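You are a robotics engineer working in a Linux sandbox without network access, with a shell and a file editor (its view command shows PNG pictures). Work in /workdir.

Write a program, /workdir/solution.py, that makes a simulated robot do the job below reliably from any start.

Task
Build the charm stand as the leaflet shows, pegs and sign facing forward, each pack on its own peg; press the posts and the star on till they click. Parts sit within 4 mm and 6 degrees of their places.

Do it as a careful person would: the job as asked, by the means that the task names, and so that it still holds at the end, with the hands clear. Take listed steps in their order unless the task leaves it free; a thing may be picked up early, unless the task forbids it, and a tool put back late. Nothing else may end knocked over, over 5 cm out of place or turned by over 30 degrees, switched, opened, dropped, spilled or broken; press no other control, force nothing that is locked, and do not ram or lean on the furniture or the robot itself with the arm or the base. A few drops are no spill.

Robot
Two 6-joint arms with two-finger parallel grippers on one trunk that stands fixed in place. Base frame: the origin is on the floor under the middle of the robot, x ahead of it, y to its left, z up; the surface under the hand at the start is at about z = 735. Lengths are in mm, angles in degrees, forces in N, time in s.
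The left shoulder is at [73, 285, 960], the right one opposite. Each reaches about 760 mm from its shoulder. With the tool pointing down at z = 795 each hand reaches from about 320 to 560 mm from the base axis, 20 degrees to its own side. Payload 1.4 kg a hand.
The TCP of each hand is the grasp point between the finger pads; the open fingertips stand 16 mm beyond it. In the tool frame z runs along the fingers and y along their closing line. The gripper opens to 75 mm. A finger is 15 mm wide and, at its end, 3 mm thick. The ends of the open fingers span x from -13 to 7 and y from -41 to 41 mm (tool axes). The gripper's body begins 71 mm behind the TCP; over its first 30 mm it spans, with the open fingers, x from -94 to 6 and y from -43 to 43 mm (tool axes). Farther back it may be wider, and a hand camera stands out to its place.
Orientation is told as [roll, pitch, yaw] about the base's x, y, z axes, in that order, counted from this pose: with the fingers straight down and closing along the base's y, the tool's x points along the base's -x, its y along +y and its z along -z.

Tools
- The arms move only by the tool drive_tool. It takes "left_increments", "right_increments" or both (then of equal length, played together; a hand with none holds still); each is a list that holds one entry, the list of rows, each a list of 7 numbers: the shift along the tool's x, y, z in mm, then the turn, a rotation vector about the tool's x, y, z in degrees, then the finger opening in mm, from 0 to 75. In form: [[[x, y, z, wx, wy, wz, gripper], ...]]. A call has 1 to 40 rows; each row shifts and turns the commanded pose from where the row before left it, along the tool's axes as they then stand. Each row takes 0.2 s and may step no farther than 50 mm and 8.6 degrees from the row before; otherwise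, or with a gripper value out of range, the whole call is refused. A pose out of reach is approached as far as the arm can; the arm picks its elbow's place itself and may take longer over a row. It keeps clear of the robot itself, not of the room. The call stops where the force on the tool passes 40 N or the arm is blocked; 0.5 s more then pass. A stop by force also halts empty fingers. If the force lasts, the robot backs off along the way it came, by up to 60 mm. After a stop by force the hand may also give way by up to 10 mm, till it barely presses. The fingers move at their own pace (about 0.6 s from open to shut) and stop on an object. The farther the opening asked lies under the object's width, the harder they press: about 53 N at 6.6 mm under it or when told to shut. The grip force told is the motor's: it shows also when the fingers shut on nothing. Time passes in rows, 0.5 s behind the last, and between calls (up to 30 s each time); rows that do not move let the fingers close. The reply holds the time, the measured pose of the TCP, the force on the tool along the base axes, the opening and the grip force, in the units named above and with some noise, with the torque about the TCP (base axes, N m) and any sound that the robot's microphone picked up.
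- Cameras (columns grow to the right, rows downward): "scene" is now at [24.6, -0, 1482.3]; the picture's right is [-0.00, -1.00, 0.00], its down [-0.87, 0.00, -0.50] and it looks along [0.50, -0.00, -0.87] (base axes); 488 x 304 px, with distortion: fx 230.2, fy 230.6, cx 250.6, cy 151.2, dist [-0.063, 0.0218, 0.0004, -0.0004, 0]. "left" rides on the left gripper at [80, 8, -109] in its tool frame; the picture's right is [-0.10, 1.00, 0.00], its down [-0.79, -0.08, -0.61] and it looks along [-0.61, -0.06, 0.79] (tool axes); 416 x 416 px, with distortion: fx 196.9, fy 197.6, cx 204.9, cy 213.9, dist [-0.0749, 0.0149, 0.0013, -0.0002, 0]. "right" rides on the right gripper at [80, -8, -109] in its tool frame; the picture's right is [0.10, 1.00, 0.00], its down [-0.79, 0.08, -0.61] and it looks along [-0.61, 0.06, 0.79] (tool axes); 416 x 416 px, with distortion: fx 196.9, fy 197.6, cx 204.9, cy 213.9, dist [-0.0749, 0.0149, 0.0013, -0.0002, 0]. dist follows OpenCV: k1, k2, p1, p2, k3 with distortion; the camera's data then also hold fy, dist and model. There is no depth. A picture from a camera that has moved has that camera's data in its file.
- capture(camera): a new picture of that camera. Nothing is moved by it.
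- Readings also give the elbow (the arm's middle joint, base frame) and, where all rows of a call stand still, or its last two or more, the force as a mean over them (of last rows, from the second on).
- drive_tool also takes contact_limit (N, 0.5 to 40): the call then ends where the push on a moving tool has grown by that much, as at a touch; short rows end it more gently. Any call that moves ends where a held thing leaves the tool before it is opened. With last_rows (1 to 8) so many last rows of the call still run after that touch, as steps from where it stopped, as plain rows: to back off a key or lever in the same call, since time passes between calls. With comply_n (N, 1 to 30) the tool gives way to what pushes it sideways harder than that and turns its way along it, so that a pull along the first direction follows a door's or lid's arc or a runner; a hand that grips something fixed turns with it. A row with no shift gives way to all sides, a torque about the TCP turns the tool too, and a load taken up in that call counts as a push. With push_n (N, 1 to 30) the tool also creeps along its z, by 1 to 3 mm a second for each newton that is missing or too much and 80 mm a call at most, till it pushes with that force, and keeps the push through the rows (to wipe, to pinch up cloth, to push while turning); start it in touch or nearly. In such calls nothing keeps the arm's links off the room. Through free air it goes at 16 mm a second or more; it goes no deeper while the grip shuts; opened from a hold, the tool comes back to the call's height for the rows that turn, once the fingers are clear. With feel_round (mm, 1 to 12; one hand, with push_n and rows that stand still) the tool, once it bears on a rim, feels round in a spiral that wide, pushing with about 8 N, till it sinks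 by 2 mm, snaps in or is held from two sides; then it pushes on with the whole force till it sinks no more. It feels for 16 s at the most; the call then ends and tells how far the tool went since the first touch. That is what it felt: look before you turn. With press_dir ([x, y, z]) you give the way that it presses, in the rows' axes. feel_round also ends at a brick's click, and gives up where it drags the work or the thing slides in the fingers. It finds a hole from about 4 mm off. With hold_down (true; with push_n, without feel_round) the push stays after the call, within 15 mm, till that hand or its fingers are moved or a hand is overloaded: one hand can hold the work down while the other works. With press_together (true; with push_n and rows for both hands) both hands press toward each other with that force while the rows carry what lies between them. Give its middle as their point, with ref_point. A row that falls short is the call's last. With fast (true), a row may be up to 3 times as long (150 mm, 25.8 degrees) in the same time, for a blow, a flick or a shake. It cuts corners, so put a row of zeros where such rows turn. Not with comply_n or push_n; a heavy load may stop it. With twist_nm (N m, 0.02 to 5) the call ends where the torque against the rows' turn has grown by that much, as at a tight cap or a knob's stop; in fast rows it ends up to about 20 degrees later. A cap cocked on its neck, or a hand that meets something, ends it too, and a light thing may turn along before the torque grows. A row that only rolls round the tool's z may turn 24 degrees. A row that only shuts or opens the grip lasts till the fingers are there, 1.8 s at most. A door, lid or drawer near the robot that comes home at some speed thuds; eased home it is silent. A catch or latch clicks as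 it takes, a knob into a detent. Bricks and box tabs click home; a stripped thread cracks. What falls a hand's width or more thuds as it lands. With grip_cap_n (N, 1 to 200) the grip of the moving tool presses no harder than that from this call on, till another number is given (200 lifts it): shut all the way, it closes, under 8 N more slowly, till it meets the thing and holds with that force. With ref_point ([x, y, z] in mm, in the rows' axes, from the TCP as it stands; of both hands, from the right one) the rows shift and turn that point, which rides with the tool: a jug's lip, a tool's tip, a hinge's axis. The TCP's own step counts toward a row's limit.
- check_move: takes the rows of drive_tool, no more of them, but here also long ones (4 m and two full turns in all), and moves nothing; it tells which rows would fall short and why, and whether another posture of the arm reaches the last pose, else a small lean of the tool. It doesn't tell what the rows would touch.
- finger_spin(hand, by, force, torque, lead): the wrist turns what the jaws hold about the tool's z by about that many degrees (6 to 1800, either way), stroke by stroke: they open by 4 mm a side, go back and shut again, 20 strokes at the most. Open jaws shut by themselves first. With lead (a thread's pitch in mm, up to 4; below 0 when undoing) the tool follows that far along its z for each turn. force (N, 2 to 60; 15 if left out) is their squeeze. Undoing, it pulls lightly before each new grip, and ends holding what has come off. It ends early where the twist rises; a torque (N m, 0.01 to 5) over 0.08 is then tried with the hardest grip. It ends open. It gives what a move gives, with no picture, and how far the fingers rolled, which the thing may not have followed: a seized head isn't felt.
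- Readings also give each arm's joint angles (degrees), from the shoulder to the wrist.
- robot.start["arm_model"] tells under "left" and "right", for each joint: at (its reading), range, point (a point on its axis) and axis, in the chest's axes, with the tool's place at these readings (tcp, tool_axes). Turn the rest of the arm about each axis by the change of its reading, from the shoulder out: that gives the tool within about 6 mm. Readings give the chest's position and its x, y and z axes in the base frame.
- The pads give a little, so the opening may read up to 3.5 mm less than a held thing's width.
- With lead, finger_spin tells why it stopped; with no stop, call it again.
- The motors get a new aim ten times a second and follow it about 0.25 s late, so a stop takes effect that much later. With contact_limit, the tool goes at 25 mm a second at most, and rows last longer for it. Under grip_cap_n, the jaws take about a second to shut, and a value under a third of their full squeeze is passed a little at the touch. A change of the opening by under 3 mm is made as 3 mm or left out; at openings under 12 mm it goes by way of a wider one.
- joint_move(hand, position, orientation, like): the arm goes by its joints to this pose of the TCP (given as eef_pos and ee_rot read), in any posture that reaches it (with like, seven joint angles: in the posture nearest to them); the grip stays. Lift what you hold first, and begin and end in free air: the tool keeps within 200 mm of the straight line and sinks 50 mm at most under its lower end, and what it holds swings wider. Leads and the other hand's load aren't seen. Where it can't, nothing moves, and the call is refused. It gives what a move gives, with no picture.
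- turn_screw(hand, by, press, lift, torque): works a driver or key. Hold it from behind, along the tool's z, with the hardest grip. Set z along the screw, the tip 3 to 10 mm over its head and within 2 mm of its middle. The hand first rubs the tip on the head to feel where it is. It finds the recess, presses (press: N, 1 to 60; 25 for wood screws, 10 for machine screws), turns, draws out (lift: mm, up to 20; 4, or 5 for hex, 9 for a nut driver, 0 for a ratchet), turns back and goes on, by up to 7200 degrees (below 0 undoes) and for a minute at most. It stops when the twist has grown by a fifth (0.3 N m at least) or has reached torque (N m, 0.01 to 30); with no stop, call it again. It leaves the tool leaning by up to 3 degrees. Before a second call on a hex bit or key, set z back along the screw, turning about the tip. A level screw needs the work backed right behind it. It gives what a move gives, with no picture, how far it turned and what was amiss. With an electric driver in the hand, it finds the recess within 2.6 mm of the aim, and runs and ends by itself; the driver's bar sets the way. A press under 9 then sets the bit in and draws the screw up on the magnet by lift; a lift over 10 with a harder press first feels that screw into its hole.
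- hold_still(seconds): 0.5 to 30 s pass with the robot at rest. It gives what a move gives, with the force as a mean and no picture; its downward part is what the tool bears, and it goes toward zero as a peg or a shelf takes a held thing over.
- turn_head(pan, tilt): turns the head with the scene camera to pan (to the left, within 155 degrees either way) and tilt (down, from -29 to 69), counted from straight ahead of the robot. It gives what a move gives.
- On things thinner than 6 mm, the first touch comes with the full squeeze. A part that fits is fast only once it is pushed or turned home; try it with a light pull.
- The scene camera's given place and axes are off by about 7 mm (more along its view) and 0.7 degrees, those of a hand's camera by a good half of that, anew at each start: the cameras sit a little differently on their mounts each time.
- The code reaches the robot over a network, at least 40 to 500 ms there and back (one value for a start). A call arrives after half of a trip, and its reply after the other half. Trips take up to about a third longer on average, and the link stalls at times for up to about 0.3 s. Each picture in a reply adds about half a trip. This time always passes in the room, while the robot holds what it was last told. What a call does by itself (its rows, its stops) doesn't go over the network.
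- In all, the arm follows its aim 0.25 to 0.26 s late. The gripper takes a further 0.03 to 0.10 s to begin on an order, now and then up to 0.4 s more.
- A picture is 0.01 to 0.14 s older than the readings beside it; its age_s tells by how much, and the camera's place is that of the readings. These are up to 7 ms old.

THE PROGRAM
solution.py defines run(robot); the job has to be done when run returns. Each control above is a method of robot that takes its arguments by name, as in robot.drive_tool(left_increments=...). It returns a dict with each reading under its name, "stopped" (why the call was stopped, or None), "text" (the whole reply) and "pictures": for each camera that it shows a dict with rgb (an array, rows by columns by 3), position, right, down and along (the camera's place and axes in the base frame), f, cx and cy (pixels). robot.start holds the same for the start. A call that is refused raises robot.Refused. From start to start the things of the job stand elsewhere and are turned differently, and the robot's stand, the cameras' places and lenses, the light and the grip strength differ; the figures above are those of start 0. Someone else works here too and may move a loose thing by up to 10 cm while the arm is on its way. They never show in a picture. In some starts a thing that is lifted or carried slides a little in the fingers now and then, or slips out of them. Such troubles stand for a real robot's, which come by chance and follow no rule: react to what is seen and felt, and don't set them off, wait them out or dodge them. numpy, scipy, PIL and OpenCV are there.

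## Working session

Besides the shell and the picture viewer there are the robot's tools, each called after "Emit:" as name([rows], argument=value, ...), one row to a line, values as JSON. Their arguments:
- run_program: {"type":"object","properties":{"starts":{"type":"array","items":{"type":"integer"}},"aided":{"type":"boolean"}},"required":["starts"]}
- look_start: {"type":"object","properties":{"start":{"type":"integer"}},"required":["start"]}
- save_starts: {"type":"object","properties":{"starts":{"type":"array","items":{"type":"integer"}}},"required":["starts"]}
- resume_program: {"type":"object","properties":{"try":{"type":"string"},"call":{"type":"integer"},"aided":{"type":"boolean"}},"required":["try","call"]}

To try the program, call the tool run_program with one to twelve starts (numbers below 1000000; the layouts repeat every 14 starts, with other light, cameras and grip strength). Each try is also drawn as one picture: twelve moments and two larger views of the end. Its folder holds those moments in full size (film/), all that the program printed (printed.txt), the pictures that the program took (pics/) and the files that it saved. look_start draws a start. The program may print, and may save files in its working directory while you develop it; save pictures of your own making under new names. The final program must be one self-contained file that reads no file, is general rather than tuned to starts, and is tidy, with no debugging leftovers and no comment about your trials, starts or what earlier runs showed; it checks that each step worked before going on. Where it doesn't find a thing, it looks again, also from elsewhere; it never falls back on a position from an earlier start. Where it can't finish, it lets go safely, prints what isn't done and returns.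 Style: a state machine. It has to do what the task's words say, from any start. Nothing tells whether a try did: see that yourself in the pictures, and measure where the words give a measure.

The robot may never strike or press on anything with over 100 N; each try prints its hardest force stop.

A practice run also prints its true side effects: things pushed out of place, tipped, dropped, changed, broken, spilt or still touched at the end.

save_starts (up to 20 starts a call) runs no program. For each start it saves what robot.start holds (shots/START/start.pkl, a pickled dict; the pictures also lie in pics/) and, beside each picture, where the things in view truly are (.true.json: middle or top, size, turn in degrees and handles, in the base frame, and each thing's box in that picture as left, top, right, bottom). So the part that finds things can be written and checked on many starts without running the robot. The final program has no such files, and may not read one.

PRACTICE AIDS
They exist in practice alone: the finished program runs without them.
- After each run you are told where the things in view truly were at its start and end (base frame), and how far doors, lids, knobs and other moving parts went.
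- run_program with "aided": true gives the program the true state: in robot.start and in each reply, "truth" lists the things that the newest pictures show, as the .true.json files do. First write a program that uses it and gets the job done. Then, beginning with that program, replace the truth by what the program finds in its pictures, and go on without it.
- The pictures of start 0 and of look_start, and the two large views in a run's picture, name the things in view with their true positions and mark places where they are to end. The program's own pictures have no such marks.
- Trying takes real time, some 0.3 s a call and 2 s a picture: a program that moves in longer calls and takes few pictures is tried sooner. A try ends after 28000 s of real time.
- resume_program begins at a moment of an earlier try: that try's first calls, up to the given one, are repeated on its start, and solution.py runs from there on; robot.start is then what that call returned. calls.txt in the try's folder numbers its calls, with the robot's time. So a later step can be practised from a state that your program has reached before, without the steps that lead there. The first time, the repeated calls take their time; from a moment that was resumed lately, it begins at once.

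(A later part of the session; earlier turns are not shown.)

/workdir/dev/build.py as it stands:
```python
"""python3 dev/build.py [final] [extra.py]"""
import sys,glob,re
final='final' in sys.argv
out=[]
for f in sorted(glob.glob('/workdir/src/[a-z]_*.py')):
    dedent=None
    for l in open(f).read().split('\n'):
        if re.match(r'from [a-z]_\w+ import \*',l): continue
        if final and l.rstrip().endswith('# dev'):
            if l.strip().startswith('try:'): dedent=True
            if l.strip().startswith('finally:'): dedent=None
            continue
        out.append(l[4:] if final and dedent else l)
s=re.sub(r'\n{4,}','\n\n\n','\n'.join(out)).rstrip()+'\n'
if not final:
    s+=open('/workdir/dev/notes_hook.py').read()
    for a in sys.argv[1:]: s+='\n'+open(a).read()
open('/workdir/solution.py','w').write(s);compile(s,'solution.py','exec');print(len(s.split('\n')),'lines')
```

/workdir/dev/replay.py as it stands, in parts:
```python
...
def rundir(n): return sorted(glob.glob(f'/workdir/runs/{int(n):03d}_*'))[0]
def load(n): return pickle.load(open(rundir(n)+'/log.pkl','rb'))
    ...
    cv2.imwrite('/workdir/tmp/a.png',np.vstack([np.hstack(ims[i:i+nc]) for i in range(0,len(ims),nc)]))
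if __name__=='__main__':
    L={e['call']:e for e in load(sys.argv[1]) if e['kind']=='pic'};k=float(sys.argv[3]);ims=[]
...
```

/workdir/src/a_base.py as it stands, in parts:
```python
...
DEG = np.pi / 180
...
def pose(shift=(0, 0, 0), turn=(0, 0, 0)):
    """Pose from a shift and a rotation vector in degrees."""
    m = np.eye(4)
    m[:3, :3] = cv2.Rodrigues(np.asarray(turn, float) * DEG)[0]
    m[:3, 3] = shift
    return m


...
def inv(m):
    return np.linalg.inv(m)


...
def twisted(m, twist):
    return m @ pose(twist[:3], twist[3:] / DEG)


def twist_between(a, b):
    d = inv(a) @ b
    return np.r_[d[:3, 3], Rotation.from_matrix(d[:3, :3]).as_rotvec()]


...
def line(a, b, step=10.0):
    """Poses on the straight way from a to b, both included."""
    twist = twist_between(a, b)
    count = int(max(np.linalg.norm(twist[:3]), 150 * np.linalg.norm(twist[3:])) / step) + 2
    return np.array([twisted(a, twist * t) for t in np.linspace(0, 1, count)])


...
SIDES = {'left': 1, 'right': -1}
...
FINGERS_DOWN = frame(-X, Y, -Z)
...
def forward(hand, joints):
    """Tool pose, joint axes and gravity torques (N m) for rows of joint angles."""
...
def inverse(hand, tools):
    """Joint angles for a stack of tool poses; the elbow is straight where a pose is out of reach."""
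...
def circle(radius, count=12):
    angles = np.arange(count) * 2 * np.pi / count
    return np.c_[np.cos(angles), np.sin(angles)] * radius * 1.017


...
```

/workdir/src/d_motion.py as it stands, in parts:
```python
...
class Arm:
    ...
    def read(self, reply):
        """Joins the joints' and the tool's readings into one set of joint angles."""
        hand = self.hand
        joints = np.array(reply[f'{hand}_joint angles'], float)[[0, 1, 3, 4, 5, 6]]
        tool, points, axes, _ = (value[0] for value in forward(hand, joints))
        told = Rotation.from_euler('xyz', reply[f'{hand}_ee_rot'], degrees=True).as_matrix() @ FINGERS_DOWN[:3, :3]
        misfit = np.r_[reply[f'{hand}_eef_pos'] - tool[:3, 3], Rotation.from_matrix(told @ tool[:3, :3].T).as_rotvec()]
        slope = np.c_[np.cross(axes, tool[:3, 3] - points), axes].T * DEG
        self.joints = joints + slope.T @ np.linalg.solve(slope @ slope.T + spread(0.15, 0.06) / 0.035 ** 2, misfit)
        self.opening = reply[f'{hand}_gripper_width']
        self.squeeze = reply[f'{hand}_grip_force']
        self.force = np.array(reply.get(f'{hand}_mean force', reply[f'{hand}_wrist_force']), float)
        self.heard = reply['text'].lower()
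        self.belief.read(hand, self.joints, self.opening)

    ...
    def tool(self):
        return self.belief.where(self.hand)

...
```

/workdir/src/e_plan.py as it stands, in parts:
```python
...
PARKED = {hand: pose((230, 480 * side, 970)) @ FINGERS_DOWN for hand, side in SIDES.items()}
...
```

View /workdir/tmp/a.png

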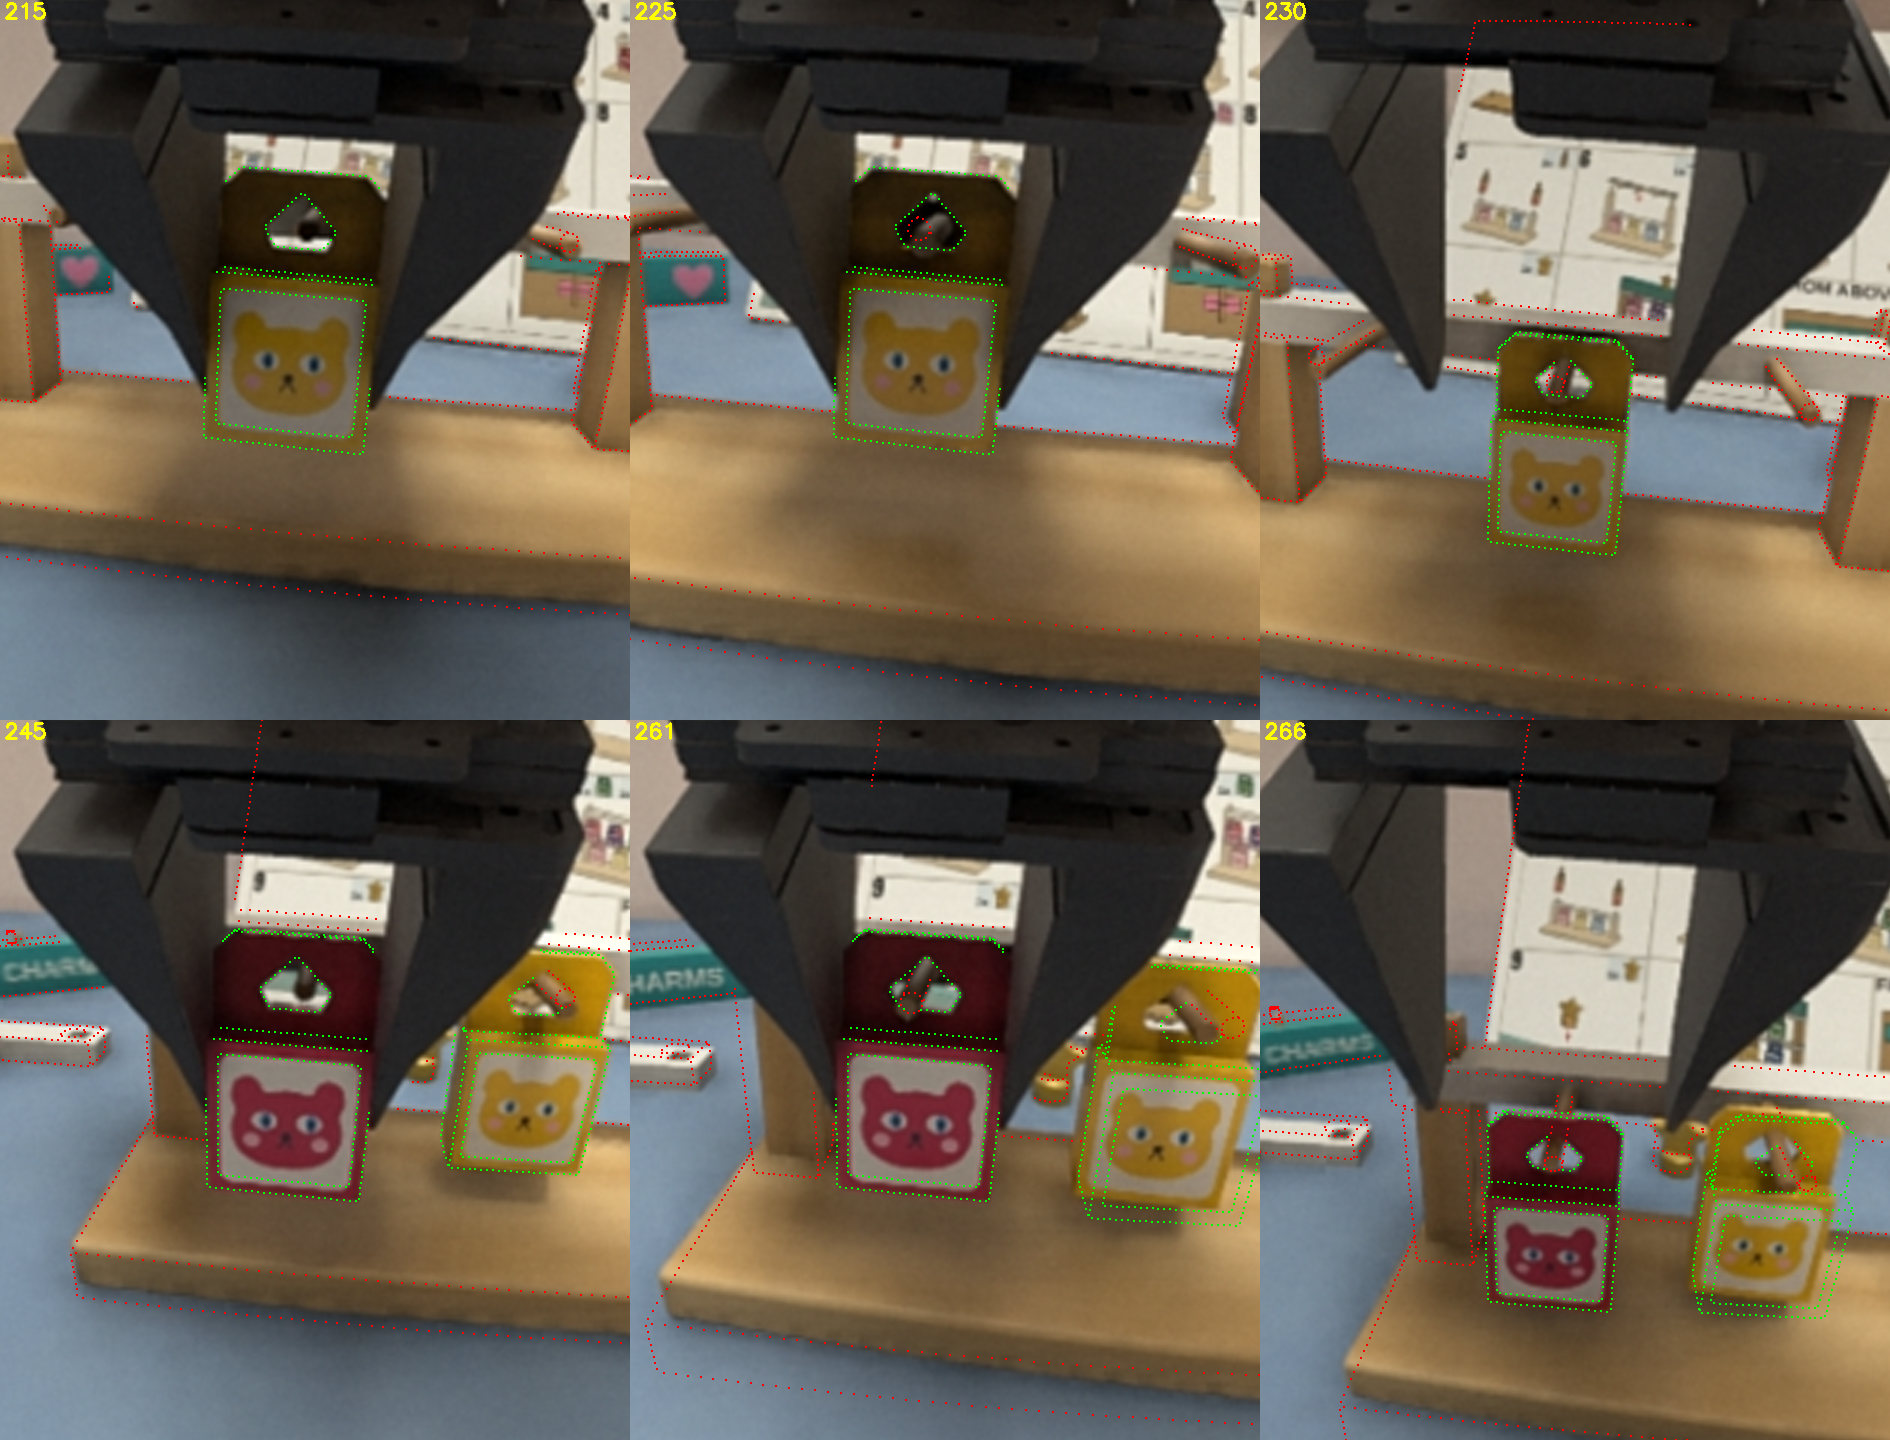

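```bash
cd /workdir && cat > dev/stiff.py <<'E'
import sys;sys.path.insert(0,'dev')
from replay import *
L=[e for e in load(sys.argv[1]) if e['kind']=='drive']
R=[]
for e in L:
    h=e['hand'];aim=e['aim']
    T=forward(h,aim).tool[0]
    for r in e['rows']: T=twisted(T,np.array(r[:6])*np.repeat([1,DEG],3))
    cmd=inverse(h,T)[0];q=e['joints'];P=forward(h,q)
    F=np.array(e['reply'].get(h+'_mean force',e['reply'][h+'_wrist_force']));M=np.array(e['reply'][h+'_ft_torque'])
    tau=(np.cross(P.axes[0],P.tool[0,:3,3]-P.points[0])@F)/1000+P.axes[0]@M
    R.append((e['call'],h,cmd,q,tau,F,P.weight[0]))
if __name__=='__main__':
  for h in SIDES:
    D=np.array([r[2]-r[3] for r in R if r[1]==h]);T=np.array([r[4] for r in R if r[1]==h])
    for j in range(6):
        A=np.c_[D[:,j],np.ones(len(D))];c=np.linalg.lstsq(A,-T[:,j],rcond=None)[0];print(h,j+1,'K Nm/deg',c,'res',np.std(A@c+T[:,j]).round(3),'sd',T[:,j].std().round(2))
  prev=None
  for r in R:
    if eval(sys.argv[2])[0]<=r[0]<=eval(sys.argv[2])[1]:
        if prev is not None: print(r[0],'dcmd',r[2]-prev[2],'dq',r[3]-prev[3],'lag',r[2]-r[3])
    prev=r
E
python3 dev/stiff.py 11 "(37,77)"
```

```text
left 1 K Nm/deg [0.29 0.06] res 0.278 sd 0.28
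left 2 K Nm/deg [1.28 0.03] res 0.823 sd 0.98
left 3 K Nm/deg [-0.56  0.08] res 0.85 sd 0.91
left 4 K Nm/deg [0.22 0.  ] res 0.581 sd 0.63
left 5 K Nm/deg [0.19 0.05] res 0.104 sd 0.19
left 6 K Nm/deg [ 0.03 -0.  ] res 0.092 sd 0.09
right 1 K Nm/deg [2.12 0.13] res 0.47 sd 0.57
right 2 K Nm/deg [ 3.9  -0.47] res 1.84 sd 2.84
right 3 K Nm/deg [2.08 0.15] res 1.238 sd 1.52
right 4 K Nm/deg [ 0.22 -0.04] res 0.332 sd 0.44
right 5 K Nm/deg [ 0.19 -0.04] res 0.123 sd 0.22
right 6 K Nm/deg [0.05 0.02] res 0.066 sd 0.07
37 dcmd [-0.22  1.48  0.65 -1.95  0.12  0.5 ] dq [-0.27  1.13  0.93 -1.48  0.12  0.32] lag [-0.06  0.4  -0.17 -0.58  0.62  0.59]
38 dcmd [-0.05  0.4  -0.17 -0.58  0.62  0.58] dq [-0.06  0.68 -0.41 -0.31  0.39  0.68] lag [-0.05  0.12  0.08 -0.85  0.85  0.49]
39 dcmd [-0.09 -0.2   0.03  0.   -0.   -0.  ] dq [-0.11 -0.03  0.   -0.08  0.1   0.1 ] lag [-0.03 -0.05  0.11 -0.76  0.75  0.39]
40 dcmd [ 0.05 -0.2   0.11  0.    0.    0.  ] dq [ 0.07 -0.07 -0.02  0.08  0.    0.11] lag [-0.05 -0.18  0.24 -0.84  0.74  0.28]
41 dcmd [-0.02 -0.12  0.08  0.    0.    0.  ] dq [-0.   -0.02  0.   -0.    0.02 -0.01] lag [-0.07 -0.28  0.32 -0.84  0.72  0.29]
42 dcmd [-0.01 -0.1   0.08 -0.    0.   -0.  ] dq [ 0.   -0.01 -0.    0.    0.   -0.  ] lag [-0.08 -0.37  0.4  -0.84  0.72  0.29]
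43 dcmd [-0.01 -0.09  0.08  0.   -0.   -0.  ] dq [-0.02 -0.04  0.06 -0.06  0.01  0.01] lag [-0.07 -0.41  0.42 -0.78  0.72  0.28]
44 dcmd [ 0.01 -0.07  0.08 -0.    0.    0.  ] dq [ 0.05 -0.03  0.18 -0.01 -0.02  0.01] lag [-0.11 -0.45  0.32 -0.77  0.73  0.27]
46 dcmd [-0.02  0.01 -0.24  0.    0.    0.  ] dq [-0.07 -0.04 -0.12  0.    0.08 -0.01] lag [-0.06 -0.4   0.2  -0.77  0.65  0.28]
47 dcmd [ 0.08  0.06 -0.13  0.    0.   -0.  ] dq [ 0.13  0.02  0.   -0.02 -0.02  0.01] lag [-0.11 -0.37  0.07 -0.75  0.68  0.28]
48 dcmd [-0.06  0.03 -0.11 -0.    0.   -0.  ] dq [-0.14 -0.08 -0.04 -0.03  0.01 -0.  ] lag [-0.03 -0.26 -0.   -0.72  0.67  0.28]
49 dcmd [ 0.08  0.1  -0.05 -0.   -0.   -0.  ] dq [ 0.1   0.04 -0.02  0.    0.01  0.  ] lag [-0.04 -0.2  -0.04 -0.72  0.66  0.28]
51 dcmd [ 2.37 -2.47  7.76 -9.07  5.07 -0.51] dq [ 2.27 -2.24  7.49 -9.05  4.91  0.09] lag [ 0.05 -0.43  0.24 -0.75  0.82 -0.32]
52 dcmd [ 0.06 -0.43  0.25 -0.72  0.8  -0.36] dq [-0.03 -0.5   0.44 -0.94  0.81 -0.39] lag [ 0.13 -0.35  0.05 -0.53  0.8  -0.28]
53 dcmd [ 0.09  0.02 -0.02 -0.    0.    0.  ] dq [ 0.12 -0.03 -0.    0.01  0.    0.  ] lag [ 0.11 -0.31  0.03 -0.54  0.8  -0.28]
55 dcmd [ 0.16  0.03 -0.1   0.   -0.    0.  ] dq [ 0.19  0.03 -0.18  0.11  0.1   0.01] lag [ 0.08 -0.31  0.11 -0.65  0.7  -0.29]
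56 dcmd [ 0.01  0.25 -0.11  0.    0.   -0.  ] dq [ 0.04 -0.    0.09 -0.1   0.06 -0.01] lag [ 0.05 -0.06 -0.09 -0.55  0.64 -0.28]
57 dcmd [ 0.    0.27 -0.13  0.   -0.    0.  ] dq [ 0.   -0.01  0.01  0.01  0.    0.  ] lag [ 0.05  0.22 -0.24 -0.55  0.63 -0.28]
58 dcmd [ 0.    0.27 -0.15 -0.    0.    0.  ] dq [ 0.08  0.1  -0.01 -0.21  0.01 -0.  ] lag [-0.03  0.39 -0.37 -0.35  0.62 -0.28]
59 dcmd [-0.05  0.22 -0.05  0.    0.   -0.  ] dq [-0.06  0.07 -0.01 -0.    0.   -0.  ] lag [-0.02  0.53 -0.42 -0.35  0.62 -0.27]
60 dcmd [-0.    0.23 -0.08 -0.    0.    0.  ] dq [ 0.    0.29 -0.01 -0.   -0.    0.  ] lag [-0.03  0.47 -0.48 -0.34  0.62 -0.28]
61 dcmd [-0.    0.31 -0.2  -0.    0.   -0.  ] dq [ 0.05  0.3   0.01 -0.29  0.02 -0.08] lag [-0.08  0.48 -0.7  -0.05  0.6  -0.2 ]
62 dcmd [-0.03  0.3  -0.18  0.    0.    0.  ] dq [-0.07  0.54 -0.57 -0.18  0.09 -0.12] lag [-0.03  0.23 -0.31  0.13  0.51 -0.08]
63 dcmd [ 0.05  0.03  0.23  0.    0.   -0.  ] dq [-0.    0.01  0.36 -0.03  0.08 -0.  ] lag [ 0.02  0.25 -0.43  0.17  0.44 -0.08]
64 dcmd [ 0.08  0.25 -0.11 -0.   -0.   -0.  ] dq [ 0.11  0.02  0.1  -0.01  0.01  0.02] lag [-0.01  0.48 -0.64  0.18  0.43 -0.09]
65 dcmd [ 0.01  0.31 -0.21  0.    0.    0.  ] dq [-0.03  0.64 -0.8   0.41 -0.   -0.1 ] lag [ 0.02  0.16 -0.05 -0.23  0.43  0.01]
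66 dcmd [0.03 0.17 0.01 0.   0.   0.  ] dq [ 0.   -0.    0.21 -0.1   0.02  0.01] lag [ 0.05  0.33 -0.24 -0.13  0.41 -0.  ]
67 dcmd [ 0.03  0.26 -0.13 -0.   -0.   -0.  ] dq [ 0.01  0.19  0.09 -0.3  -0.    0.  ] lag [ 0.07  0.4  -0.46  0.17  0.41 -0.  ]
68 dcmd [ 0.02  0.25 -0.12  0.    0.    0.  ] dq [ 0.02  0.15  0.02 -0.19 -0.    0.08] lag [ 0.07  0.5  -0.59  0.36  0.42 -0.08]
69 dcmd [ 0.    0.23 -0.08  0.   -0.   -0.  ] dq [ 0.    0.45 -0.3   0.01  0.   -0.09] lag [ 0.07  0.29 -0.38  0.35  0.42  0.01]
70 dcmd [ 0.01  0.19 -0.02 -0.    0.    0.  ] dq [ 0.07  0.18 -0.21  0.18  0.11  0.  ] lag [ 0.01  0.31 -0.19  0.17  0.31  0.01]
71 dcmd [-0.01  0.19 -0.02  0.    0.    0.  ] dq [-0.05  0.06  0.02  0.01 -0.01 -0.  ] lag [ 0.05  0.43 -0.23  0.16  0.32  0.01]
72 dcmd [ 0.02  0.23 -0.08 -0.   -0.   -0.  ] dq [-0.02  0.2  -0.01 -0.2   0.1  -0.  ] lag [ 0.08  0.46 -0.3   0.36  0.22  0.01]
73 dcmd [ 0.06  0.2  -0.04  0.    0.   -0.  ] dq [ 0.06  0.22 -0.19  0.1   0.11  0.01] lag [ 0.08  0.45 -0.15  0.26  0.11  0.  ]
74 dcmd [ 0.05  0.19 -0.03 -0.    0.    0.  ] dq [ 0.03  0.11 -0.01 -0.01  0.17  0.  ] lag [ 0.1   0.54 -0.17  0.26 -0.06  0.  ]
75 dcmd [ 0.08  0.18 -0.05  0.   -0.   -0.  ] dq [ 0.08 -0.01  0.2  -0.31  0.22 -0.01] lag [ 0.1   0.73 -0.41  0.58 -0.28  0.01]
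76 dcmd [ 0.08  0.15 -0.03 -0.    0.    0.  ] dq [ 0.03  0.11 -0.22  0.2  -0.01 -0.22] lag [ 0.15  0.77 -0.22  0.38 -0.27  0.23]
77 dcmd [ 0.07  0.12 -0.    0.    0.   -0.  ] dq [ 0.18  0.07  0.02 -0.07  0.21 -0.01] lag [ 0.03  0.82 -0.24  0.45 -0.48  0.23]
```

```bash
cd /workdir && cat > tmp/t5.py <<'E'
import sys;sys.argv=['',11];sys.path.insert(0,'dev')
from stiff import *
for h in ['right','left']:
  D=[];T=[]
  for a,b in zip(R,R[1:]):
    if a[1]==b[1]==h and abs(a[3]-b[3]).max()<3: D.append((b[2]-b[3])-(a[2]-a[3]));T.append(a[4]-b[4])
  D=np.array(D);T=np.array(T);print(len(D))
  for j in range(6):
    k=D[:,j]@T[:,j]/(D[:,j]@D[:,j]);k2=T[:,j]@T[:,j]/(D[:,j]@T[:,j]);print(h,j+1,'%.2f %.2f'%(k,k2),np.std(T[:,j]-k*D[:,j]).round(3),T[:,j].std().round(3))
for r in R:
    if 55<=r[0]<=96 or 182<=r[0]<=191: print(r[0],'lag',r[2]-r[3],'tau',-r[4],'q',r[3][1:4])
E
python3 tmp/t5.py
```

```text
380
right 1 0.42 24.11 0.249 0.251
right 2 1.44 10.18 0.647 0.699
right 3 -0.01 -755.32 0.656 0.656
right 4 0.27 3.76 0.339 0.352
right 5 0.12 0.91 0.081 0.087
right 6 0.04 3.73 0.06 0.06
71
left 1 -0.09 -278.22 0.332 0.332
left 2 1.32 7.65 0.846 0.93
left 3 -0.97 -3.19 0.91 1.091
left 4 0.90 2.41 0.637 0.806
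left 5 0.07 1.94 0.087 0.089
left 6 0.14 8.10 0.112 0.113
55 lag [ 0.08 -0.31  0.11 -0.65  0.7  -0.29] tau [ 0.11 -0.58 -0.56 -0.28  0.01  0.03] q [37.51 99.81  7.71]
56 lag [ 0.05 -0.06 -0.09 -0.55  0.64 -0.28] tau [ 0.12 -0.04  0.27  0.16  0.02  0.01] q [37.5 99.9  7.6]
57 lag [ 0.05  0.22 -0.24 -0.55  0.63 -0.28] tau [-0.07 -0.07  0.27  0.21  0.12 -0.04] q [37.5  99.91  7.61]
58 lag [-0.03  0.39 -0.37 -0.35  0.62 -0.28] tau [ 0.19  0.01 -0.1  -0.09 -0.05  0.04] q [37.6 99.9  7.4]
59 lag [-0.02  0.53 -0.42 -0.35  0.62 -0.27] tau [ 0.22  0.03 -0.26 -0.2  -0.14  0.05] q [37.67 99.89  7.4 ]
60 lag [-0.03  0.47 -0.48 -0.34  0.62 -0.28] tau [ 0.14 -0.06 -0.5  -0.35 -0.07  0.04] q [37.96 99.88  7.4 ]
61 lag [-0.08  0.48 -0.7  -0.05  0.6  -0.2 ] tau [ 0.13  0.14 -0.23 -0.21 -0.09  0.08] q [38.26 99.89  7.11]
62 lag [-0.03  0.23 -0.31  0.13  0.51 -0.08] tau [ 0.29  0.12 -0.46 -0.34 -0.15  0.09] q [38.8  99.32  6.92]
63 lag [ 0.02  0.25 -0.43  0.17  0.44 -0.08] tau [-0.08  0.33  0.32  0.14  0.01  0.01] q [38.82 99.68  6.89]
64 lag [-0.01  0.48 -0.64  0.18  0.43 -0.09] tau [ 0.14  0.15  0.11  0.02 -0.06  0.03] q [38.83 99.78  6.88]
65 lag [ 0.02  0.16 -0.05 -0.23  0.43  0.01] tau [ 0.25  0.11 -0.69 -0.49 -0.16  0.07] q [39.47 98.98  7.29]
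66 lag [ 0.05  0.33 -0.24 -0.13  0.41 -0.  ] tau [-0.04  0.45  0.4   0.17  0.01 -0.01] q [39.46 99.19  7.19]
67 lag [ 0.07  0.4  -0.46  0.17  0.41 -0.  ] tau [ 0.39  0.42  0.06 -0.06 -0.2   0.04] q [39.65 99.27  6.89]
68 lag [ 0.07  0.5  -0.59  0.36  0.42 -0.08] tau [ 0.28  0.51  0.27  0.05 -0.15  0.03] q [39.8  99.29  6.7 ]
69 lag [ 0.07  0.29 -0.38  0.35  0.42  0.01] tau [ 0.4   0.01 -0.81 -0.58 -0.22  0.13] q [40.25 98.99  6.71]
70 lag [ 0.01  0.31 -0.19  0.17  0.31  0.01] tau [ 0.28  0.24 -0.71 -0.54 -0.19  0.12] q [40.43 98.78  6.89]
71 lag [ 0.05  0.43 -0.23  0.16  0.32  0.01] tau [-0.12  1.07  0.54  0.09 -0.07  0.04] q [40.49 98.81  6.89]
72 lag [ 0.08  0.46 -0.3   0.36  0.22  0.01] tau [-0.01  1.3   0.23 -0.18 -0.15  0.11] q [40.69 98.79  6.7 ]
73 lag [ 0.08  0.45 -0.15  0.26  0.11  0.  ] tau [-0.21  1.59  0.43 -0.1  -0.12  0.04] q [40.9 98.6  6.8]
74 lag [ 0.1   0.54 -0.17  0.26 -0.06  0.  ] tau [-0.16  2.51  0.96  0.02 -0.24  0.11] q [41.01 98.59  6.79]
75 lag [ 0.1   0.73 -0.41  0.58 -0.28  0.01] tau [-0.39  2.73  1.31  0.22 -0.16  0.06] q [41.   98.79  6.48]
76 lag [ 0.15  0.77 -0.22  0.38 -0.27  0.23] tau [-0.16  2.18  0.17 -0.43 -0.29  0.18] q [41.11 98.57  6.68]
77 lag [ 0.03  0.82 -0.24  0.45 -0.48  0.23] tau [ 0.14  2.89  1.01 -0.02 -0.4   0.14] q [41.17 98.59  6.61]
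79 lag [-0.04  0.96 -0.38  0.56 -0.9   0.22] tau [-0.    3.91  1.38 -0.03 -0.5   0.18] q [41.29 98.6   6.5 ]
80 lag [ 0.01  1.   -0.13  0.25 -1.08  0.41] tau [-0.2   4.56  1.44 -0.13 -0.53  0.19] q [41.52 98.22  6.81]
81 lag [-0.06  1.02  0.06 -0.05 -1.49  0.62] tau [-0.66  5.54  1.48 -0.38 -0.56  0.2 ] q [41.76 97.89  7.11]
82 lag [-0.11  1.25 -0.11  0.03 -1.61  0.63] tau [-0.89  6.31  2.51  0.13 -0.5   0.15] q [41.79 97.93  7.02]
83 lag [-0.17  1.2   0.01  0.07 -1.98  0.7 ] tau [-0.97  6.98  2.35 -0.12 -0.63  0.21] q [42.1  97.68  6.99]
84 lag [-0.24  1.08  0.34 -0.06 -2.49  0.72] tau [-0.93  7.08  2.44 -0.09 -0.72  0.19] q [42.49 97.22  7.11]
85 lag [-0.31  1.24  0.15  0.18 -2.81  0.72] tau [-0.9   7.49  3.05  0.26 -0.7   0.12] q [42.58 97.27  6.88]
86 lag [-0.26  1.38 -0.15  0.73 -2.97  0.62] tau [-1.03  7.75  2.99  0.29 -0.62  0.08] q [42.71 97.44  6.33]
87 lag [-0.31  1.41  0.11  0.33 -3.11  0.61] tau [-1.07  8.66  2.32 -0.28 -0.86  0.08] q [42.94 97.05  6.72]
88 lag [-0.32  1.5   0.1   0.34 -3.28  0.6 ] tau [-1.36  9.61  2.71 -0.23 -0.85  0.14] q [43.11 96.93  6.72]
89 lag [-0.36  1.28  0.89 -0.64 -3.58  0.42] tau [-1.79 10.57  2.87 -0.3  -0.86  0.05] q [43.59 96.    7.7 ]
90 lag [-0.35  1.32  0.93 -0.76 -3.69  0.32] tau [-2.11 11.44  3.33 -0.19 -0.9   0.02] q [43.81 95.82  7.81]
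91 lag [-0.39  1.58  0.73 -0.62 -3.79  0.3 ] tau [-1.88 11.79  4.07  0.24 -0.95 -0.02] q [43.82 95.89  7.68]
92 lag [-0.38  1.64  0.51 -0.33 -3.88  0.3 ] tau [-2.18 11.85  4.04  0.22 -0.86 -0.05] q [44.01 95.98  7.38]
94 lag [-0.36  1.27  0.58  0.25 -3.9   0.3 ] tau [-1.66 10.38  3.75  0.35 -0.7   0.02] q [43.59 96.31  6.81]
95 lag [-0.35  0.75  0.83  0.36 -3.88  0.12] tau [-1.16  8.3   3.21  0.49 -0.62 -0.05] q [43.43 96.41  6.7 ]
96 lag [-0.24  0.45  0.92  0.46 -3.49  0.01] tau [-0.75  6.41  2.63  0.44 -0.54  0.01] q [43.2  96.59  6.6 ]
183 lag [-0.15  0.23 -1.11  0.27 -0.04 -0.22] tau [ 0.25  0.22  1.01  1.11 -0.07  0.17] q [57.22 46.2  60.58]
184 lag [-0.09  0.36 -0.89  0.18 -0.05 -0.21] tau [-0.2  -0.89 -0.82 -0.46 -0.   -0.04] q [57.3  45.88 60.67]
185 lag [-0.09  0.57 -1.55  0.55 -0.05 -0.23] tau [-0.03  0.43  0.81  0.72  0.01  0.09] q [57.21 46.61 60.3 ]
186 lag [-0.07  0.74 -1.58  0.53 -0.05 -0.23] tau [-0.21 -0.39 -0.48 -0.37  0.04 -0.07] q [57.32 46.43 60.32]
187 lag [-0.07  1.07 -2.06  0.88  0.04 -0.22] tau [0.35 0.97 0.97 0.61 0.06 0.09] q [57.21 46.78 59.97]
188 lag [-0.09  0.1   0.28 -0.02 -0.01 -0.22] tau [-0.39 -0.42 -1.03 -1.07  0.08 -0.16] q [58.39 44.37 60.87]
189 lag [-0.17  0.14  0.2   0.66 -0.03 -0.23] tau [-0.11  1.96  1.44  0.54  0.12  0.03] q [58.01 45.3  60.19]
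190 lag [-0.2   0.44 -0.23  1.46 -0.03 -0.23] tau [-0.    0.56  0.1  -0.18  0.11 -0.08] q [57.42 46.5  59.38]
191 lag [-0.1   1.07 -1.36  2.77  0.05 -0.2 ] tau [0.02 3.45 2.7  1.13 0.11 0.08] q [56.57 48.27 58.08]
```

```bash
cd /workdir && cat > tmp/t5.py <<'E'
import sys;sys.argv=['',11];sys.path.insert(0,'dev')
from stiff import *
prev=None
for r in R:
    h=r[1];C=forward(h,r[2]).tool[0];M=forward(h,r[3]).tool[0]
    az=-SIDES[h]*r[3][0];A=pose(turn=az*Z)[:3,:3]
    def d(a,b): return np.r_[A.T@(a[:3,3]-b[:3,3]),A.T@Rotation.from_matrix(a[:3,:3]@b[:3,:3].T).as_rotvec()/DEG]
    if 55<=r[0]<=72 or 180<=r[0]<=191 or 246<=r[0]<=260: print(r[0],'dcmd',d(C,prev[0]),'dm',d(M,prev[1]),'lag',d(C,M))
    prev=C,M
print([e for e in L if e['call']==60][0]['rows'][0],[e for e in L if e['call']==60][0]['reply']['text'][-500:])
E
python3 tmp/t5.py
```

```text
55 dcmd [ 0.71  1.39  0.33 -0.   -0.07  0.16] dm [ 0.78  1.38  0.66 -0.08 -0.05  0.13] lag [ 1.91 -1.4   3.81 -0.71 -0.7  -0.13]
56 dcmd [ 0.08  0.06 -1.48 -0.    0.14  0.01] dm [-0.17  0.14 -0.21 -0.06 -0.01  0.01] lag [ 2.15 -1.48  2.54 -0.66 -0.55 -0.13]
57 dcmd [ 0.17  0.   -1.48 -0.    0.13  0.  ] dm [-0.08 -0.   -0.02 -0.    0.01 -0.  ] lag [ 2.4  -1.48  1.08 -0.66 -0.43 -0.13]
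58 dcmd [ 0.22  0.   -1.48  0.    0.13  0.  ] dm [ 0.63  0.66 -0.39 -0.01 -0.11  0.07] lag [ 1.99 -2.13 -0.01 -0.64 -0.19 -0.2 ]
59 dcmd [-0.25 -0.45 -1.49 -0.    0.16 -0.05] dm [-0.19 -0.57 -0.56 -0.    0.06 -0.07] lag [ 1.93 -2.01 -0.94 -0.64 -0.09 -0.19]
60 dcmd [-0.09 -0.04 -1.49  0.    0.15 -0.  ] dm [-0.61  0.02 -2.32  0.01  0.27 -0.  ] lag [ 2.45 -2.06 -0.1  -0.65 -0.21 -0.19]
61 dcmd [ 0.44 -0.03 -1.48  0.    0.11 -0.  ] dm [ 0.22  0.33 -2.02 -0.06  0.07  0.1 ] lag [ 2.67 -2.42  0.43 -0.59 -0.16 -0.29]
62 dcmd [ 0.32 -0.23 -1.49  0.    0.12 -0.03] dm [ 2.59 -0.91 -1.02 -0.13 -0.15 -0.04] lag [ 0.41 -1.73 -0.03 -0.46  0.1  -0.27]
63 dcmd [-1.43  0.46 -1.49  0.    0.26  0.05] dm [-2.14 -0.22 -1.91 -0.06  0.34 -0.04] lag [ 1.12 -1.06  0.38 -0.4   0.02 -0.18]
64 dcmd [ 0.12  0.66 -1.47  0.    0.14  0.08] dm [-0.49  0.89 -0.63 -0.    0.09  0.09] lag [ 1.73 -1.28 -0.46 -0.39  0.07 -0.19]
65 dcmd [ 0.47  0.05 -1.48 -0.    0.1   0.01] dm [ 1.71 -0.28 -1.69 -0.05  0.3   0.05] lag [ 0.49 -0.96 -0.26 -0.35 -0.13 -0.23]
66 dcmd [-0.5   0.25 -1.49 -0.    0.18  0.03] dm [-0.92 -0.02 -0.9  -0.01  0.1  -0.02] lag [ 0.91 -0.69 -0.84 -0.34 -0.04 -0.18]
67 dcmd [ 0.14  0.28 -1.48 -0.    0.13  0.03] dm [ 0.09  0.11 -1.52  0.   -0.03  0.01] lag [ 0.96 -0.53 -0.8  -0.34  0.11 -0.16]
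68 dcmd [ 0.07  0.2  -1.48 -0.    0.14  0.02] dm [ 0.23  0.25 -1.02  0.04 -0.06 -0.03] lag [ 0.8  -0.58 -1.26 -0.38  0.31 -0.11]
69 dcmd [-0.1   0.02 -1.48 -0.    0.15  0.  ] dm [ 0.58 -0.04 -2.14 -0.04  0.2   0.07] lag [ 0.13 -0.51 -0.61 -0.34  0.25 -0.17]
70 dcmd [-0.38  0.07 -1.48 -0.    0.17  0.01] dm [ 0.19  0.34 -0.56 -0.09  0.15  0.01] lag [-0.44 -0.78 -1.53 -0.25  0.28 -0.17]
71 dcmd [-0.43 -0.11 -1.49 -0.    0.17 -0.01] dm [-0.41 -0.43 -0.69  0.01  0.1  -0.05] lag [-0.46 -0.46 -2.33 -0.26  0.35 -0.14]
72 dcmd [-0.12  0.19 -1.48 -0.    0.15  0.02] dm [ 0.19 -0.4  -1.13 -0.08 -0.01 -0.07] lag [-0.77  0.12 -2.67 -0.18  0.52 -0.05]
180 dcmd [-0.3   1.27 -0.9  -0.    0.13  0.14] dm [-0.48  1.48 -0.65  0.01  0.09  0.14] lag [ 3.31  1.14  2.85  0.01 -0.92 -0.07]
181 dcmd [ 0.16 -0.22 -0.25  0.   -0.   -0.02] dm [ 0.37 -0.39 -0.57  0.   -0.11 -0.02] lag [ 3.11  1.31  3.17  0.01 -0.82 -0.07]
183 dcmd [-0.05  0.23 -1.42 -0.    0.13  0.02] dm [-0.21  0.17 -1.62 -0.01  0.01  0.01] lag [ 3.26  1.37  3.37  0.02 -0.7  -0.05]
184 dcmd [ 0.08  0.08 -1.43 -0.    0.11  0.01] dm [ 0.87  0.6   0.78  0.01 -0.15  0.06] lag [ 2.47  0.84  1.17  0.01 -0.43 -0.11]
185 dcmd [-0.52 -0.35 -1.39 -0.    0.19 -0.04] dm [-1.38 -0.35 -2.61 -0.01  0.28 -0.03] lag [ 3.34  0.84  2.39  0.01 -0.52 -0.12]
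186 dcmd [ 0.41 -0.14 -1.45 -0.    0.07 -0.02] dm [ 0.47  0.06 -0.11  0.   -0.04  0.01] lag [ 3.28  0.64  1.05  0.01 -0.41 -0.14]
187 dcmd [ 0.1  -0.19 -1.43 -0.    0.11 -0.02] dm [ 0.15 -0.42 -0.56 -0.08 -0.11 -0.05] lag [ 3.22  0.87  0.18  0.09 -0.19 -0.11]
188 dcmd [-0.02  0.1  -1.43 -0.    0.13  0.01] dm [ 4.24  0.08  1.05  0.05 -0.33  0.01] lag [-1.03  0.89 -2.29  0.04  0.27 -0.11]
189 dcmd [-2.92 -0.05 -1.22 -0.    0.51 -0.  ] dm [-0.43 -0.74 -0.89  0.02 -0.12 -0.07] lag [-3.52  1.58 -2.62  0.03  0.89 -0.05]
190 dcmd [-2.66  0.42 -1.22 -0.    0.47  0.05] dm [-0.59  0.12 -0.17 -0.   -0.21  0.01] lag [-5.6   1.88 -3.67  0.02  1.58 -0.  ]
191 dcmd [-2.31  0.31 -1.22 -0.    0.42  0.03] dm [-0.5   1.03 -0.49 -0.07 -0.39  0.09] lag [-7.41  1.16 -4.4   0.1   2.4  -0.07]
246 dcmd [ 7.91 -4.78  1.96  0.14 -0.78 -0.44] dm [ 6.39 -5.02  1.82 -0.05 -0.41 -0.49] lag [-1.21 -0.31 -1.37 -0.02  0.37  0.5 ]
247 dcmd [-1.16 -0.28 -1.4  -0.    0.24 -0.04] dm [-2.18 -0.96 -1.75 -0.    0.36  0.06] lag [-0.19  0.37 -1.02 -0.01  0.24  0.41]
248 dcmd [ 6.25 -4.56  1.25 -0.03 -0.23  0.01] dm [ 0.72 -1.11 -0.27  0.45  1.14  0.33] lag [ 5.33 -3.08  0.5  -0.49 -1.13  0.09]
249 dcmd [ 4.94 -2.99  0.46 -0.   -0.41 -0.38] dm [ 2.56 -1.63 -1.19  0.46  0.36  0.  ] lag [ 7.74 -4.41  2.15 -0.95 -1.9  -0.31]
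250 dcmd [ 2.31 -1.21  1.6  -0.   -0.35 -0.15] dm [ 0.18 -0.41  0.45  0.11  0.03 -0.06] lag [ 9.88 -5.2   3.3  -1.06 -2.28 -0.41]
251 dcmd [ 2.11 -0.76  1.16 -0.   -0.28 -0.1 ] dm [ 2.47 -1.32  1.59  0.06 -0.34 -0.09] lag [ 9.53 -4.61  2.87 -1.11 -2.21 -0.42]
252 dcmd [-4.26  0.14 -3.42 -0.04  1.04  0.59] dm [-0.26  0.01 -0.92 -0.06  0.11  0.11] lag [ 5.53 -4.48  0.36 -1.08 -1.29  0.08]
253 dcmd [ 5.43 -4.49  0.55 -1.08 -1.28  0.05] dm [ 2.98 -2.47 -1.91 -0.46 -0.4   0.61] lag [ 8.   -6.49  2.83 -1.69 -2.18 -0.48]
254 dcmd [ 2.3  -1.89  2.3   0.   -0.42 -0.24] dm [11.09 -5.87  4.62 -1.08 -2.74 -0.82] lag [-0.75 -2.47  0.51 -0.6   0.14  0.08]
255 dcmd [-8.11  3.71 -2.38  0.    0.85  0.47] dm [-6.84  2.56 -3.44 -0.    0.7   0.36] lag [-2.04 -1.31  1.56 -0.59  0.29  0.19]
256 dcmd [-1.33  1.2   1.    0.   -0.01  0.15] dm [-0.85  0.59  1.27 -0.08 -0.08  0.05] lag [-2.52 -0.69  1.29 -0.51  0.35  0.3 ]
257 dcmd [ 7.65 -3.89 -1.68  1.03  0.88 -0.48] dm [ 9.35 -3.8   2.12  0.5   0.12 -0.37] lag [-4.22 -0.81 -2.51  0.03  1.1   0.2 ]
258 dcmd [-4.02 -0.8  -2.46  0.    0.56 -0.1 ] dm [-2.69 -1.32 -1.88 -0.01  0.38 -0.16] lag [-5.55 -0.31 -3.09  0.04  1.28  0.26]
259 dcmd [-1.35  0.48 -0.64  0.    0.17  0.06] dm [-2.23  0.83 -1.8  -0.    0.37  0.09] lag [-4.66 -0.65 -1.93  0.05  1.08  0.23]
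260 dcmd [ 0.85 -0.34  1.11 -0.   -0.18 -0.04] dm [ 0.2  -0.47  0.2   0.02 -0.04 -0.04] lag [-4.01 -0.53 -1.02  0.03  0.94  0.23]
[1.089060971378558, -0.1484849905776997, 1.006550439395312, 0.08515072501539973, 0.09852274346117484, -0.07683073999667993, 0.0] 1, 19.9, 818.1]
right_ee_rot: [3.2, -45.3, -4.3]
right_wrist_force: [-1.4, -1.0, 0.1]
right_mean force: [-1.2, -1.31, 0.47]
right_ft_torque: [0.01, 0.05, -0.02]
right_gripper_width: 20.9
right_grip_force: 57.8
right_joint angles: [47.0, 38.0, 0.0, 99.9, 7.4, 121.3, 40.0]
right_elbow: [184.2, -166.9, 1167.9]
right joints allow a turn about the tool's z of: [80.0, -160.0]
chest position: [0.1, -0.1, 959.9]
chest axes: [[1.0, 0.0, 0.0], [0.0, 1.0, 0.0], [0.0, 0.0, 1.0]]
head pan, tilt: [-0.1, 54.9]
```

```bash
cd /workdir && cat > tmp/x1.py <<'E'
def run(robot):
    out=[]
    def jm(h,T):
        r=Rotation.from_matrix(T[:3,:3]@FINGERS_DOWN[:3,:3].T).as_euler('xyz',degrees=True)
        return robot.joint_move(hand=h,position=[float(v) for v in T[:3,3]],orientation=[float(v) for v in r])
    def rec(tag,h,T,r):
        out.append((tag,h,T,{k:v for k,v in r.items() if k.startswith(h) or k=='time'}))
    def go(tag,h,T0,T1,still=3):
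        tw=twist_between(T0,T1)/np.repeat([1,DEG],3)
        r=robot.drive_tool(**{h+'_increments':[[[*map(float,tw),75.]]+[[0,0,0,0,0,0,75.]]*still]});rec(tag,h,T1,r);return T1
    h='right'
    jm('left',PARKED['left'])
    for name,T0 in (('A',pose((450,-200,950),-20*Z)@pose(turn=-37*Y)@FINGERS_DOWN),('B',pose((450,-50,950),90*Z)@pose(turn=-30*Y)@FINGERS_DOWN)):
        for tag,step,n in (('z1.5',pose(-1.5*Z),20),('z5',pose(-5*Z),8),('x.3',pose(.3*X),30),('x1',pose(1*X),15)):
            T=T0;rec(name+tag,h,T,jm(h,T))
            for s in (step,inv(step)):
                for i in range(n): T=go(name+tag,h,T,s@T)
        T=T0;rec(name+'jm',h,T,jm(h,T))
        for i in range(20):
            T=pose(-1.5*Z)@T;rec(name+'jm',h,T,jm(h,T))
        for j,d in ((1,.08),(2,.08),(3,.15)):
            T=T0;rec(name+'J%d'%(j+1),h,T,jm(h,T));q=inverse(h,T)[0]
            for s in (1,-1):
                for i in range(20):
                    q[j]+=s*d;T=go(name+'J%d'%(j+1),h,T,forward(h,q).tool[0])
    _pickle.dump(out,open('x.pkl','wb'))
E
python3 dev/build.py tmp/x1.py
```

```text
1703 lines
```

Emit:
run_program(starts=[12])

```text
start 12: the program ran to its end; ended at 802 s after 589 calls; force stops 0; side effects: none; picture: runs/012_start12/film.png
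truly, at the start (base frame, mm): peg rail middle [398.0, 228.0, 742.0], turned -85.0 degrees; red bear pack middle [455.0, -310.0, 768.0], turned -69.0 degrees; yellow bear pack middle [333.0, -213.0, 768.0], turned -55.0 degrees; blue bear pack middle [502.0, -479.0, 768.0], turned -102.0 degrees; peg rail middle [526.0, 212.0, 742.0], turned -89.0 degrees; pink heart pack middle [310.0, -352.0, 768.0], turned -58.0 degrees; purple heart pack middle [469.0, -412.0, 768.0], turned -83.0 degrees; green heart pack middle [299.0, -480.0, 768.0], turned -74.0 degrees; header sign middle [654.0, 190.0, 757.0], turned -60.0 degrees; square post middle [541.0, -244.0, 782.0], turned -98.0 degrees; square post middle [552.0, -291.0, 782.0], turned -112.0 degrees; square post middle [550.0, -403.0, 782.0], turned -120.0 degrees; square post middle [621.0, -462.0, 782.0], turned -95.0 degrees; star topper middle [557.0, -85.0, 754.0], turned -104.0 degrees; stand foot middle [433.0, -100.0, 751.0], turned -90.0 degrees
truly, at the end (base frame, mm): peg rail middle [398.0, 228.0, 742.0], turned -85.0 degrees; red bear pack middle [455.0, -310.0, 768.0], turned -69.0 degrees; yellow bear pack middle [333.0, -213.0, 768.0], turned -55.0 degrees; peg rail middle [526.0, 212.0, 742.0], turned -89.0 degrees; pink heart pack middle [310.0, -352.0, 768.0], turned -58.0 degrees; header sign middle [654.0, 190.0, 757.0], turned -60.0 degrees; square post middle [541.0, -244.0, 782.0], turned -98.0 degrees; square post middle [552.0, -291.0, 782.0], turned -112.0 degrees; square post middle [550.0, -403.0, 782.0], turned -120.0 degrees; star topper middle [557.0, -85.0, 754.0], turned -104.0 degrees; stand foot middle [433.0, -100.0, 751.0], turned -90.0 degrees; leaflet middle [725.0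, -177.0, 868.0], turned -98.0 degrees
```

```bash
cd /workdir && python3 -c "import matplotlib; print(matplotlib.__version__)"; cat > dev/plot.py <<'E'
import numpy as np,cv2
COL=[(0,0,220),(0,150,0),(220,0,0),(0,140,200),(180,0,180),(150,150,0),(0,0,0)]
def panel(title,ys,w=460,h=240,x=None,lim=None,dots=False):
    im=np.full((h,w,3),255,np.uint8);ys=np.array(ys,float);ys=ys[:,None] if ys.ndim==1 else ys
    lo,hi=lim or (np.nanmin(ys),np.nanmax(ys));hi+=1e-6;x=np.arange(len(ys)) if x is None else np.array(x,float)
    step=10**np.floor(np.log10((hi-lo)/2));step*=2 if (hi-lo)/step>10 else 1
    Y=lambda v:(h-10-(v-lo)/(hi-lo)*(h-30))
    for g in np.arange(np.ceil(lo/step),hi/step)*step:
        cv2.line(im,(35,int(Y(g))),(w,int(Y(g))),(150,)*3 if abs(g)<1e-9 else (225,)*3);cv2.putText(im,'%g'%round(g,4),(0,int(Y(g))+4),0,.4,(0,0,0))
    for k in range(ys.shape[1]):
        p=np.c_[38+(x-x.min())/(np.ptp(x)+1e-9)*(w-45),Y(ys[:,k])];p=p[np.isfinite(p).all(1)].astype(np.int32)
        if not dots: cv2.polylines(im,[p],False,COL[k],1,cv2.LINE_AA)
        for q in p: cv2.circle(im,tuple(map(int,q)),1+dots,COL[k],-1)
    cv2.putText(im,title,(40,13),0,.5,(0,0,0));return im
def save(ims,nc,f='/workdir/tmp/a.png'):
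    while len(ims)%nc: ims.append(ims[0]*0+255)
    cv2.imwrite(f,np.vstack([np.hstack(ims[i:i+nc]) for i in range(0,len(ims),nc)]))
E
cat > tmp/t6.py <<'E'
import sys;sys.path.insert(0,'dev')
from replay import *;from plot import *
D=pickle.load(open(rundir(sys.argv[1])+'/x.pkl','rb'));ims=[]
for tag in dict.fromkeys(d[0] for d in D):
    E=[d for d in D if d[0]==tag];h=E[0][1]
    q=np.array([d[3][h+'_joint angles'] for d in E])[:,[0,1,3,4,5,6]];c=inverse(h,np.array([d[2] for d in E]))
    p=np.array([d[3][h+'_eef_pos'] for d in E])-np.array([d[2][:3,3] for d in E])
    ims+=[panel(tag+' meas-cmd xyz (r,g,b)',p),panel(tag+' joints meas-cmd',q-c)]
save(ims,4)
E
python3 tmp/t6.py 12
```

```text
Traceback (most recent call last):
  File "<string>", line 1, in <module>
    import matplotlib; print(matplotlib.__version__)
    ^^^^^^^^^^^^^^^^^
ModuleNotFoundError: No module named 'matplotlib'
```

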